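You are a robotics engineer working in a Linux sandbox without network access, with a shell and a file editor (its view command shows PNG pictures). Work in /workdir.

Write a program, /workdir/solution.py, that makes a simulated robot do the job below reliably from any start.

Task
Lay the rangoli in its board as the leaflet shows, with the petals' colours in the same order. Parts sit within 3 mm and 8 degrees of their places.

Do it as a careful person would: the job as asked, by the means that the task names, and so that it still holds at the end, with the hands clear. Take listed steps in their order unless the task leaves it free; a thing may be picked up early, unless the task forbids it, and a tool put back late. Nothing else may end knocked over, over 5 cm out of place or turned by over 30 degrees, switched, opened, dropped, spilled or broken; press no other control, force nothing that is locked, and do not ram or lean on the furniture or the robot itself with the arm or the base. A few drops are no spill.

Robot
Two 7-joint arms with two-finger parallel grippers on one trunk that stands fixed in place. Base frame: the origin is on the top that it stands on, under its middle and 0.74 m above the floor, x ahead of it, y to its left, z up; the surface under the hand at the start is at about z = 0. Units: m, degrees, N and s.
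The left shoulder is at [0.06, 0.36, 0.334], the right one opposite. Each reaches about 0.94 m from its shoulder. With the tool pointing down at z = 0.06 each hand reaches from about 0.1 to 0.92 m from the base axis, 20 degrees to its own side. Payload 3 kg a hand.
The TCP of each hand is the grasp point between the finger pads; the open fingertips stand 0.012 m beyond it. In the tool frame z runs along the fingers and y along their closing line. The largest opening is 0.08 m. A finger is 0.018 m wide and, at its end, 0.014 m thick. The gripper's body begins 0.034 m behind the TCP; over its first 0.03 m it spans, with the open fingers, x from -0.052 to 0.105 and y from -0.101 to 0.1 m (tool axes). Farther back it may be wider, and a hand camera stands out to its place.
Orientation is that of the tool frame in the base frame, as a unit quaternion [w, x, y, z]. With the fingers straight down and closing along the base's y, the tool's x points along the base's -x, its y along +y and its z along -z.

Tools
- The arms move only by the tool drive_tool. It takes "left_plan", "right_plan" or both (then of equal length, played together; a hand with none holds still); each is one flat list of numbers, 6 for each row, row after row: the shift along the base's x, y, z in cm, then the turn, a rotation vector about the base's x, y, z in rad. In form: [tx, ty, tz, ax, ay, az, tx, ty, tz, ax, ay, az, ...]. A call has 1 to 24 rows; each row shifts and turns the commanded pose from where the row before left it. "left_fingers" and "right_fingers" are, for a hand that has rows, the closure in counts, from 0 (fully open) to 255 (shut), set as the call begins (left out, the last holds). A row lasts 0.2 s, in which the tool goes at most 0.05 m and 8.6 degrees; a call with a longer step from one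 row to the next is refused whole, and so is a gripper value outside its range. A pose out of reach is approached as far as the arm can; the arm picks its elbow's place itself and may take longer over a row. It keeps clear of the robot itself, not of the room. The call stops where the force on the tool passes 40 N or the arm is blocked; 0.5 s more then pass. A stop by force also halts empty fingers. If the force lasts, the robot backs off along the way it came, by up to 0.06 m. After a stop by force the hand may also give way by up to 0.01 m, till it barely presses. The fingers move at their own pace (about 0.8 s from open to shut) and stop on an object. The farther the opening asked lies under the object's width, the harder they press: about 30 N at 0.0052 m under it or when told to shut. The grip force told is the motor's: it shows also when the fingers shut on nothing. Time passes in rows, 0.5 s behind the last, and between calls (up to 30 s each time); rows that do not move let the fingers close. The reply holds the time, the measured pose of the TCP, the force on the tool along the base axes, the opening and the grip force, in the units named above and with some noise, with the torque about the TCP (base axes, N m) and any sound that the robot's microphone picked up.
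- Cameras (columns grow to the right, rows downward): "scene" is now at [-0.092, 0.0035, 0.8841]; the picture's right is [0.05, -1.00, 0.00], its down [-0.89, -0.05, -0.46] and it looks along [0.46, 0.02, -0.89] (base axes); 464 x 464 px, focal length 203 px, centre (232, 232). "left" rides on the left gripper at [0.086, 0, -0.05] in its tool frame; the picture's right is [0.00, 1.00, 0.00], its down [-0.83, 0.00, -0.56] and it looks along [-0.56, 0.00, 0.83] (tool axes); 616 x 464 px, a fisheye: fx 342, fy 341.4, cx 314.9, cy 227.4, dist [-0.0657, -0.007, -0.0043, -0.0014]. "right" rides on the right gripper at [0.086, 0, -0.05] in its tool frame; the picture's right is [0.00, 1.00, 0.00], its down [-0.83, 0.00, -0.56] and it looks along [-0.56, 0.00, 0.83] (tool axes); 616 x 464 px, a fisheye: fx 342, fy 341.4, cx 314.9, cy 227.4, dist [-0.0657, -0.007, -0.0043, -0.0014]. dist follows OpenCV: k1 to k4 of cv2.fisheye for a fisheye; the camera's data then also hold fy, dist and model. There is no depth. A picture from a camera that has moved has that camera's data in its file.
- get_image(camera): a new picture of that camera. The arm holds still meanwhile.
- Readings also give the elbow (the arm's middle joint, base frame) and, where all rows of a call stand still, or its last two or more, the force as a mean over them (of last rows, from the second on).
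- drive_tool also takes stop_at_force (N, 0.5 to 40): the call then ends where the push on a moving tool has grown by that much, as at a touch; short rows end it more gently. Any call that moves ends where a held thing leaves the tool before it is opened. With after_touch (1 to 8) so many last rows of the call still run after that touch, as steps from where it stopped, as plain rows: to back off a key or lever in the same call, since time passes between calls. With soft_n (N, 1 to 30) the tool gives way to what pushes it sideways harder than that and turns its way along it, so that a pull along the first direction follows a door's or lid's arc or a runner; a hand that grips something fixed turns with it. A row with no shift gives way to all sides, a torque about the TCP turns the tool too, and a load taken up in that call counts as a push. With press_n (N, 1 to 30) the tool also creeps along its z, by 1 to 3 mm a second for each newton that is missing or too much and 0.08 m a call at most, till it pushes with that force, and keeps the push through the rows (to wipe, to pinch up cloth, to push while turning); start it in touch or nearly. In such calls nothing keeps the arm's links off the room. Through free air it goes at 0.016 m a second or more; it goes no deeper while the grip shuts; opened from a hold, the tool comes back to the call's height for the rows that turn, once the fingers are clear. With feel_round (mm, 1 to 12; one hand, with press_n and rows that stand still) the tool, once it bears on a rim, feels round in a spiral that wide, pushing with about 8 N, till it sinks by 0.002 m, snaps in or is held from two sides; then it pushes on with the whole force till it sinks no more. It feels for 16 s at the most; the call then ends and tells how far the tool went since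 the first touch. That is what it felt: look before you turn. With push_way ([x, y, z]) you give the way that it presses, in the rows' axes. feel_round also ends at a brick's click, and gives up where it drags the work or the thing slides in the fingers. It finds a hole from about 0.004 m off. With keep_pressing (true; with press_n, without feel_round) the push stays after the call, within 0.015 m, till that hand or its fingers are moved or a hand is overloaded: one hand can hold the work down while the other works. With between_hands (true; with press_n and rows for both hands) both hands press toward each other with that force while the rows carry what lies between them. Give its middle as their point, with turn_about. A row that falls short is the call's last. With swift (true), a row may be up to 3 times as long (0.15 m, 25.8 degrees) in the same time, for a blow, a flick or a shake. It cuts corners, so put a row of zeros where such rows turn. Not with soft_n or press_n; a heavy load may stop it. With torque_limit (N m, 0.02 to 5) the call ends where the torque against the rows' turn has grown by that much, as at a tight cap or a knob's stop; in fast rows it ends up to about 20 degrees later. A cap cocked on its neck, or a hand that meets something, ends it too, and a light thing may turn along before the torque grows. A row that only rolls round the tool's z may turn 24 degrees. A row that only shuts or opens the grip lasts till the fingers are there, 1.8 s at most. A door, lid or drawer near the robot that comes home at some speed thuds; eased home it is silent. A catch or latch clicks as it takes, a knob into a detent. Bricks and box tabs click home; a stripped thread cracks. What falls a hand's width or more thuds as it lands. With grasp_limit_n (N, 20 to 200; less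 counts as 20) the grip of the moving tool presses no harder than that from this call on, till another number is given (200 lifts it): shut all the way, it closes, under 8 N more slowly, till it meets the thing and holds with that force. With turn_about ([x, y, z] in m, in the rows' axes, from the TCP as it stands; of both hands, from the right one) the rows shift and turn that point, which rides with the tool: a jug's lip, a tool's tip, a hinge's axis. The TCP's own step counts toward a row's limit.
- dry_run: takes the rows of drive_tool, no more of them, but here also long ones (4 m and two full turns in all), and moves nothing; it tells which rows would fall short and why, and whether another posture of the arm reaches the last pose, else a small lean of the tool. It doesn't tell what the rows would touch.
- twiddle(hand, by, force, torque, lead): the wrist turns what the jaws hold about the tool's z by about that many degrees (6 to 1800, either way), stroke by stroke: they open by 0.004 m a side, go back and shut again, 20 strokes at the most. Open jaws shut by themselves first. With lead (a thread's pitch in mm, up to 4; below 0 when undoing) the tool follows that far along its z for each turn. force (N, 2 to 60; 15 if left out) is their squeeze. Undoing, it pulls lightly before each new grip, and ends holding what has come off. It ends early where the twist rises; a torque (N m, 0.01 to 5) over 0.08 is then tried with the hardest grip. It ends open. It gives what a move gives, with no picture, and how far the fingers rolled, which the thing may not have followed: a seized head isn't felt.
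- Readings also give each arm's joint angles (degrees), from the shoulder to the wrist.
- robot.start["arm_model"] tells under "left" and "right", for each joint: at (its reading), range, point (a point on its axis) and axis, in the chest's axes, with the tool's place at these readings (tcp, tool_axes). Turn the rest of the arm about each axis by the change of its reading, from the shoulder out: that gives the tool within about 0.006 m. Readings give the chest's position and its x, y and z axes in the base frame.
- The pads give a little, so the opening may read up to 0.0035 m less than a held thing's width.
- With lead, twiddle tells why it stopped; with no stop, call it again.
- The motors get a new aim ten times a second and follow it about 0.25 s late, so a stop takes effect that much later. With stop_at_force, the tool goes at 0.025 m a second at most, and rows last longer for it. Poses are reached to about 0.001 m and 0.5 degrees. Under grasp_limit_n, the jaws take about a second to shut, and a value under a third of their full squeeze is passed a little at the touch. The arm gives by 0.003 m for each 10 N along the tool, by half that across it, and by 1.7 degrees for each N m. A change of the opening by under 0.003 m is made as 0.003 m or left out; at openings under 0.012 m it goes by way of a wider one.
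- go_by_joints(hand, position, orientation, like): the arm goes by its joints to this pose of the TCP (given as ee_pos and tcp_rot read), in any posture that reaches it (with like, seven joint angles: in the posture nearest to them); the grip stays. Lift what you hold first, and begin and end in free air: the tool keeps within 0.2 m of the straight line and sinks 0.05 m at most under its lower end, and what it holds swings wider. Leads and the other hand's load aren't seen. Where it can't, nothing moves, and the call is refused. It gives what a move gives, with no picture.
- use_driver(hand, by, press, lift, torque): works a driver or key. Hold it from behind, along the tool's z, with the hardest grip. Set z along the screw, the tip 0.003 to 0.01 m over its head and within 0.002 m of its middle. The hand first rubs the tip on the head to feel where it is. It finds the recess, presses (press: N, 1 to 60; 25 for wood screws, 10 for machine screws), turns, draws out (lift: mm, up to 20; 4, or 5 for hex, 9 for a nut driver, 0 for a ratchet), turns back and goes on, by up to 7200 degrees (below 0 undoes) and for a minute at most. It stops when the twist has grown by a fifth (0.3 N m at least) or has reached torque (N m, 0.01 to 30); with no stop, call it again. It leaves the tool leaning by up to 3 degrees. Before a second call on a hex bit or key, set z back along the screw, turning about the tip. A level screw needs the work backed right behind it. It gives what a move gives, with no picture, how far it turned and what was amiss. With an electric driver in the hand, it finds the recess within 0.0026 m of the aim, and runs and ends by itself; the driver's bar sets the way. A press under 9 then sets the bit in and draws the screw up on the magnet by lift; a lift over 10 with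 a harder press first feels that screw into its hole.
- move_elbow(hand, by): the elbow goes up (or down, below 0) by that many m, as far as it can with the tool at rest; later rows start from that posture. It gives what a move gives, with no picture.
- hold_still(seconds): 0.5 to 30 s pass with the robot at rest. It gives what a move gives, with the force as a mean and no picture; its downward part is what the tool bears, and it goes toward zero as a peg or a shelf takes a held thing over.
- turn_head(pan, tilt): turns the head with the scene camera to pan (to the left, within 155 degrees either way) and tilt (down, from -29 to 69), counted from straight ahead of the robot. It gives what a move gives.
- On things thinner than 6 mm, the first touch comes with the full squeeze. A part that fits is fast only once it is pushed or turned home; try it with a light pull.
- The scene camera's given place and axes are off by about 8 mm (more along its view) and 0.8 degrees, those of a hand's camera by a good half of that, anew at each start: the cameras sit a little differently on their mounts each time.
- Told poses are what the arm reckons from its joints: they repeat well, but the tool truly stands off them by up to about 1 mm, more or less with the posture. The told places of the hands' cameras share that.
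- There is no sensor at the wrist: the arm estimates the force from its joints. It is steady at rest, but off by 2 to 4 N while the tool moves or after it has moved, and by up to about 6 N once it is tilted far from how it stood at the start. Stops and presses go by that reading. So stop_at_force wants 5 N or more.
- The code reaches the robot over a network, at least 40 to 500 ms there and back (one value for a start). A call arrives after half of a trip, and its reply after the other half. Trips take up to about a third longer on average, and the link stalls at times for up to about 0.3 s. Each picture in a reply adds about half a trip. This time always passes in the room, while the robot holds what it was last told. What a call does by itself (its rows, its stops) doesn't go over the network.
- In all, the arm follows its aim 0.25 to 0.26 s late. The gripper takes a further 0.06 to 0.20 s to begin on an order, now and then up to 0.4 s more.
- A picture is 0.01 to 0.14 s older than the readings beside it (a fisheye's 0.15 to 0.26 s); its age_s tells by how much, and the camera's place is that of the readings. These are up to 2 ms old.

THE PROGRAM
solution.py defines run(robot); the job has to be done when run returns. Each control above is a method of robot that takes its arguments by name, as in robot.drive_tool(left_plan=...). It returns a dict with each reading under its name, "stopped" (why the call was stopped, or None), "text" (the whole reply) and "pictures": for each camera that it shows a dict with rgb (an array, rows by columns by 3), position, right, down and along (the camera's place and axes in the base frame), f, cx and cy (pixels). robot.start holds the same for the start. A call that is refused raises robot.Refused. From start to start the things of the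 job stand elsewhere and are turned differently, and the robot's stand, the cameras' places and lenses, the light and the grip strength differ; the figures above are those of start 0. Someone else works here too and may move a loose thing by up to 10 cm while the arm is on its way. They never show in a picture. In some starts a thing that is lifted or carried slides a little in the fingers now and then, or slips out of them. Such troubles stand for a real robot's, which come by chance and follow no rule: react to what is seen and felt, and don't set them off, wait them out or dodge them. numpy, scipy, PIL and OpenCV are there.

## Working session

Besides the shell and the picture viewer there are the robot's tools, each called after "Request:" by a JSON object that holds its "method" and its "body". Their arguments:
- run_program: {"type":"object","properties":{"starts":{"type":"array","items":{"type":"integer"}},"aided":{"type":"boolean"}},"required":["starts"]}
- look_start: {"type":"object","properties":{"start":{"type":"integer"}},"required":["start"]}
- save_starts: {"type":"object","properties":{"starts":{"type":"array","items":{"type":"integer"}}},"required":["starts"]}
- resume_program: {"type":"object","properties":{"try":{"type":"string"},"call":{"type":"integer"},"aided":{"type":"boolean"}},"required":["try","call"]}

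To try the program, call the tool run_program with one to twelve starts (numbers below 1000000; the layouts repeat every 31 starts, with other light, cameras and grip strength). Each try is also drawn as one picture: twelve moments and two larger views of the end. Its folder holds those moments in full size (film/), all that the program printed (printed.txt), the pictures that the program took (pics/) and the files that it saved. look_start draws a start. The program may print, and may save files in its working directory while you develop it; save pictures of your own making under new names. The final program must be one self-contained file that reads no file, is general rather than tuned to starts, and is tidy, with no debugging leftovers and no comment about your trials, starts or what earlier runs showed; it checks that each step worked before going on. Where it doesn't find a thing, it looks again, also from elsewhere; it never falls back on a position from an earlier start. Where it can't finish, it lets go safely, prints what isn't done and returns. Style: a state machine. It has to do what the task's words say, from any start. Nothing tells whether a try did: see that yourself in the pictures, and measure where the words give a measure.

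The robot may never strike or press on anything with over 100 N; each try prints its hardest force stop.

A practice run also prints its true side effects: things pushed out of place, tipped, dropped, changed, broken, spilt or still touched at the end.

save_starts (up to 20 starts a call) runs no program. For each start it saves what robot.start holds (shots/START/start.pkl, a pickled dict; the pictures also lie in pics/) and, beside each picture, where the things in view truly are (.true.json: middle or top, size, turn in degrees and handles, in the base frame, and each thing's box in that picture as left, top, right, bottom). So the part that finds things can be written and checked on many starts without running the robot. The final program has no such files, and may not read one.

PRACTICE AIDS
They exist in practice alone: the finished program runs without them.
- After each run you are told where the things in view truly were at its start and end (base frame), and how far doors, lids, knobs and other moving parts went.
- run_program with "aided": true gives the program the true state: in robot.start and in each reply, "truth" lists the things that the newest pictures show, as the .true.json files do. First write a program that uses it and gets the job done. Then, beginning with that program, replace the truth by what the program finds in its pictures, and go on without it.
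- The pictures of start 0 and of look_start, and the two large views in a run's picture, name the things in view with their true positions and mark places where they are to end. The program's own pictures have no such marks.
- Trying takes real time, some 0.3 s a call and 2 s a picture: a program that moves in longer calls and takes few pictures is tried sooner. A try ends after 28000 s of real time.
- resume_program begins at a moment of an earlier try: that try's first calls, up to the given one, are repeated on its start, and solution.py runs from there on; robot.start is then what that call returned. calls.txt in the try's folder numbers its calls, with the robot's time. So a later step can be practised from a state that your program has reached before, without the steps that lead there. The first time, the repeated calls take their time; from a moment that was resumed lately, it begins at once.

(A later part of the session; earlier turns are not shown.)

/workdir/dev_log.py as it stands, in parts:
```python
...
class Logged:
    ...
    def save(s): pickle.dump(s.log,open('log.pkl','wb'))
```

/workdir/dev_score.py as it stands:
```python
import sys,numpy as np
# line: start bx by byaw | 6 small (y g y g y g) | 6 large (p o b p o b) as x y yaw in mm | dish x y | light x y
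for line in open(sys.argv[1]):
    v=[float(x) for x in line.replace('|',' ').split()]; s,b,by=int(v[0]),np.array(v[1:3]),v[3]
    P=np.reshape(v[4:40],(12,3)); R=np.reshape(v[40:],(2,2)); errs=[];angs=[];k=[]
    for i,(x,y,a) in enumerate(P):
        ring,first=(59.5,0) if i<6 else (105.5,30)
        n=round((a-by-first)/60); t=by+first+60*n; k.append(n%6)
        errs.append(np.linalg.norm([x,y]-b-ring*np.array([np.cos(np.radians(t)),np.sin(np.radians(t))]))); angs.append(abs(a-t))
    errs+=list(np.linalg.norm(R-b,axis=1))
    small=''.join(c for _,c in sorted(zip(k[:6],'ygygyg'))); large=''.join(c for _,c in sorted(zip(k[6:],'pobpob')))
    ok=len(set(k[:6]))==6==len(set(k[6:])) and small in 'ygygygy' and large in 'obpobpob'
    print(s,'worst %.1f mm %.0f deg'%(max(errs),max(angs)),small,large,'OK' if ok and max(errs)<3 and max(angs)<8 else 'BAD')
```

```bash
cd /workdir; cat > /tmp/s44.txt <<'EOF'
86 366 -30 -86 | 370 -89 -87 420 -56 -26 415 4 34 362 30 93 313 -4 154 317 -62 -146 | 308 58 124 472 -22 4 320 -124 -116 424 -117 -56 261 -37 -176 413 65 64 | 367 -30 | 366 -30
87 329 249 88 | 279 280 147 277 221 -152 326 190 -92 379 218 -32 381 277 28 331 307 87 | 280 342 118 435 244 -2 385 337 58 378 155 -62 224 253 178 273 159 -122 | 329 248 | 329 248
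88 375 -134 -91 | 325 -104 149 376 -76 90 427 -106 29 324 -162 -151 375 -193 -91 426 -166 -30 | 426 -227 -61 481 -137 -1 321 -225 -121 325 -43 119 270 -133 179 429 -44 59 | 375 -135 | 376 -135
90 345 -88 -102 | 401 -69 18 289 -106 -161 300 -49 138 389 -127 -42 333 -147 -101 356 -30 79 | 311 12 108 448 -109 -11 414 -9 48 378 -188 -71 241 -67 168 275 -167 -131 | 345 -87 | 344 -87
91 324 -100 9 | 303 -156 -111 266 -109 -171 382 -91 9 345 -45 69 287 -54 128 361 -147 -52 | 308 4 99 226 -62 159 242 -166 -142 340 -204 -82 423 -139 -21 406 -35 39 | 324 -99 | 324 -100
92 389 -153 -88 | 438 -122 33 386 -95 92 391 -213 -87 339 -185 -147 337 -126 152 441 -181 -27 | 332 -64 122 283 -158 -177 438 -60 62 446 -242 -57 494 -149 2 340 -247 -118 | 388 -153 | 389 -153
93 365 -65 -95 | 418 -40 25 414 -98 -35 360 -124 -95 312 -90 -155 317 -31 145 370 -7 85 | 410 -160 -65 260 -56 175 426 22 55 320 31 115 470 -74 -5 304 -152 -125 | 365 -65 | 366 -65
94 313 280 -174 | 279 327 126 255 274 -175 288 226 -115 348 231 -54 371 286 5 338 334 66 | 303 385 96 410 237 -24 399 340 36 324 174 -85 217 323 155 227 218 -145 | 314 279 | 313 279
95 364 -71 -85 | 412 -36 35 316 -105 -145 310 -45 156 417 -96 -25 369 -129 -85 358 -11 95 | 303 15 125 469 -61 5 408 24 65 424 -157 -55 259 -79 -174 320 -167 -115 | 363 -70 | 363 -71
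96 362 -149 90 | 312 -120 150 414 -179 -30 363 -209 -90 363 -90 89 414 -119 29 311 -178 -151 | 415 -241 -60 468 -151 0 309 -240 -120 310 -58 120 258 -149 180 415 -59 60 | 361 -149 | 361 -149
97 324 -114 -89 | 375 -84 31 323 -54 91 273 -85 151 274 -144 -149 326 -173 -89 376 -142 -28 | 379 -204 -59 430 -112 1 375 -22 61 270 -23 122 219 -116 -179 274 -206 -119 | 324 -114 | 325 -115
98 365 -250 -90 | 416 -220 30 365 -190 90 365 -310 -90 314 -279 -151 314 -221 150 417 -279 -30 | 418 -342 -60 472 -250 0 313 -341 -120 313 -159 120 260 -250 -180 418 -159 60 | 365 -250 | 365 -249
EOF
python dev_score.py /tmp/s44.txt; cat runs/04[34]_start*/printed.txt | grep -v -E "^(Laid|To be|The leaflet)" | sed -E 's/(red|white|green|yellow|orange|blue|pink) (small petal|large petal|tea light|lamp dish)/X/' | sort | uniq -c | sort -rn; grep -h -A1 "slipped out" runs/04[34]_start*/printed.txt | grep -c tumbled; cmp solution.py runs/044_start98/solution.py && cmp solution.py runs/043_start74/solution.py && echo "tested file is the final file"
python - <<'EOF'
from PIL import Image
import glob
c=Image.new('RGB',(1848,1044))
for i,s in enumerate((86,87,88,90,91,92,93,94,95,96,97,98)):
    c.paste(Image.open(sorted(glob.glob(f'/workdir/runs/044_start{s}/pics/*.png'))[-1]).resize((462,348)),(462*(i%4),348*(i//4)))
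c.save('/tmp/v.png')
EOF
```

```text
86 worst 1.3 mm 1 deg ygygyg pobpob OK
87 worst 1.5 mm 1 deg gygygy pobpob OK
88 worst 1.7 mm 1 deg ygygyg pobpob OK
90 worst 1.7 mm 1 deg ygygyg pobpob OK
91 worst 1.4 mm 1 deg ygygyg bpobpo OK
92 worst 1.7 mm 1 deg ygygyg pobpob OK
93 worst 1.3 mm 0 deg ygygyg pobpob OK
94 worst 2.1 mm 1 deg gygygy bpobpo OK
95 worst 1.4 mm 1 deg ygygyg pobpob OK
96 worst 2.1 mm 1 deg gygygy pobpob OK
97 worst 1.4 mm 1 deg ygygyg pobpob OK
98 worst 1.5 mm 1 deg ygygyg pobpob OK
     62 The X has been set aside for a better grip
     24 The rangoli is laid
     14 The X has caught on something
     10 The X has slipped out of the fingers
      8 The X has tumbled
      7 The X is not where it was
      4 The X has to be taken in another way
      4 The X has slid in the fingers
      2 The fingers have not got hold of the X
      1 The hand cannot get to the X
      1 The hand cannot get down to the X
5
tested file is the final file
```

View /tmp/v.png

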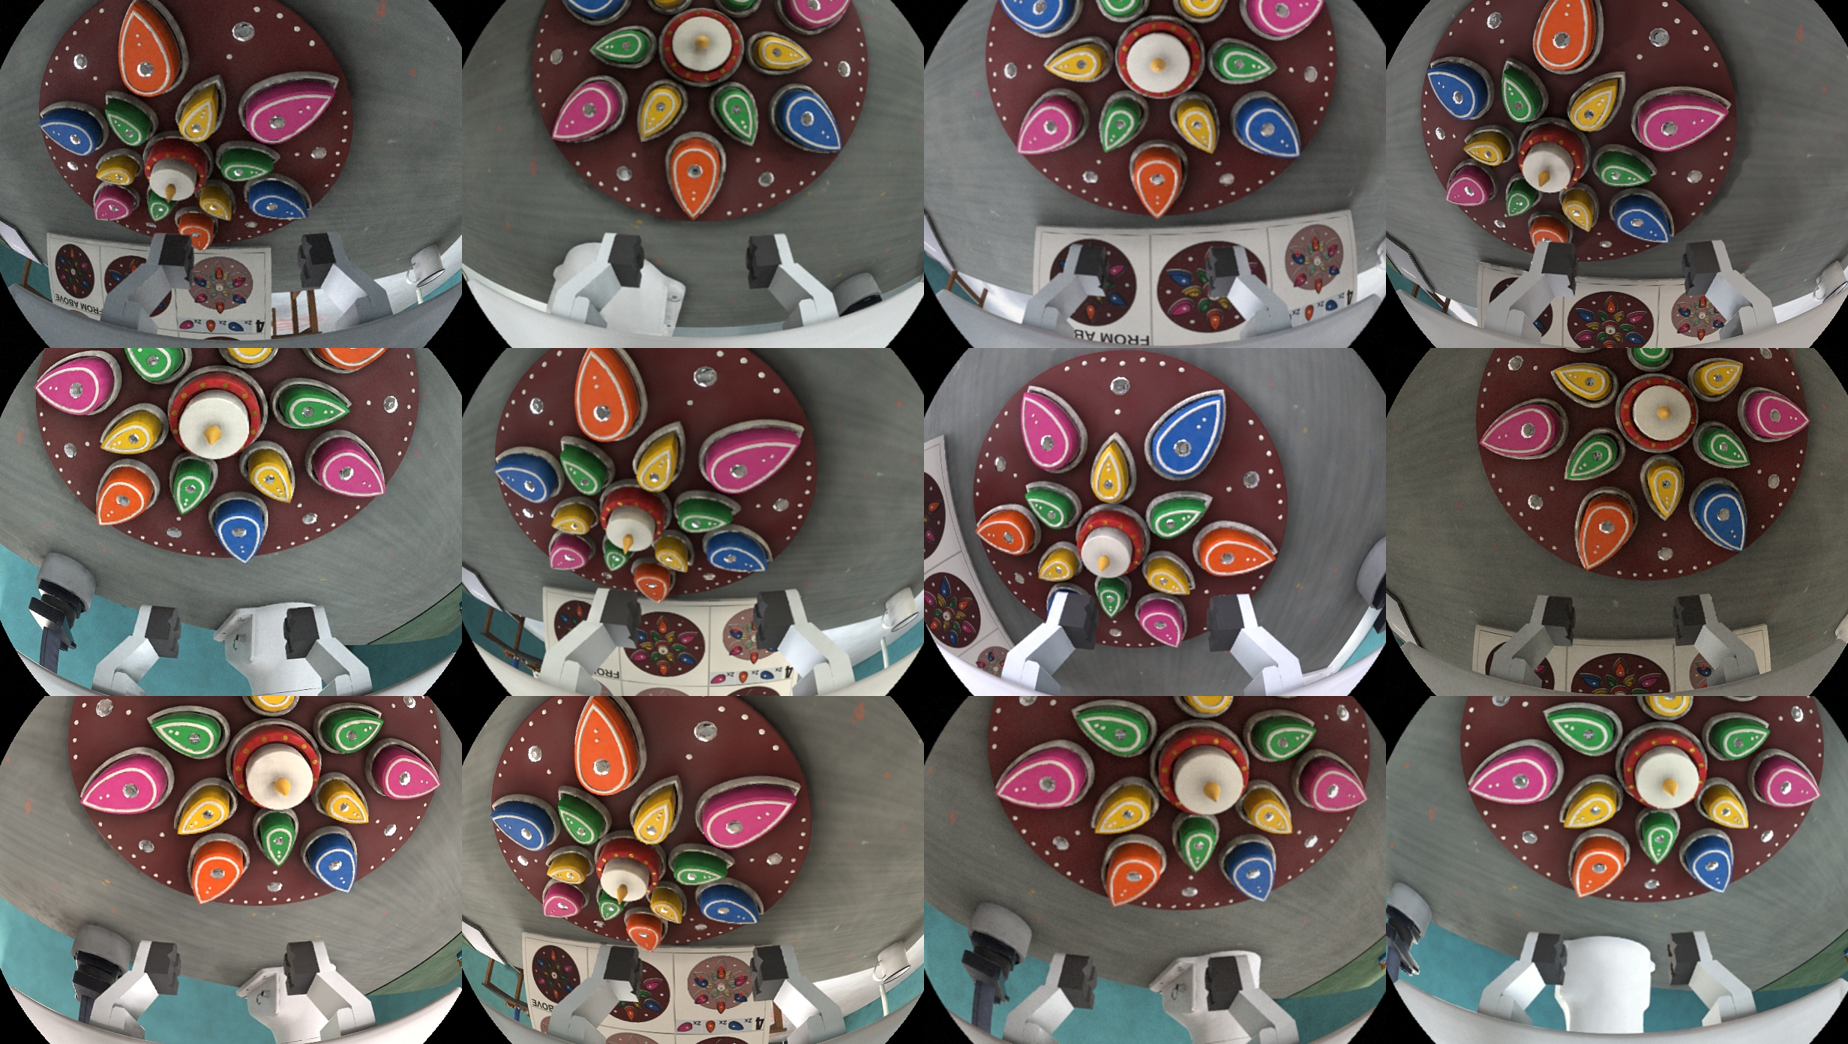

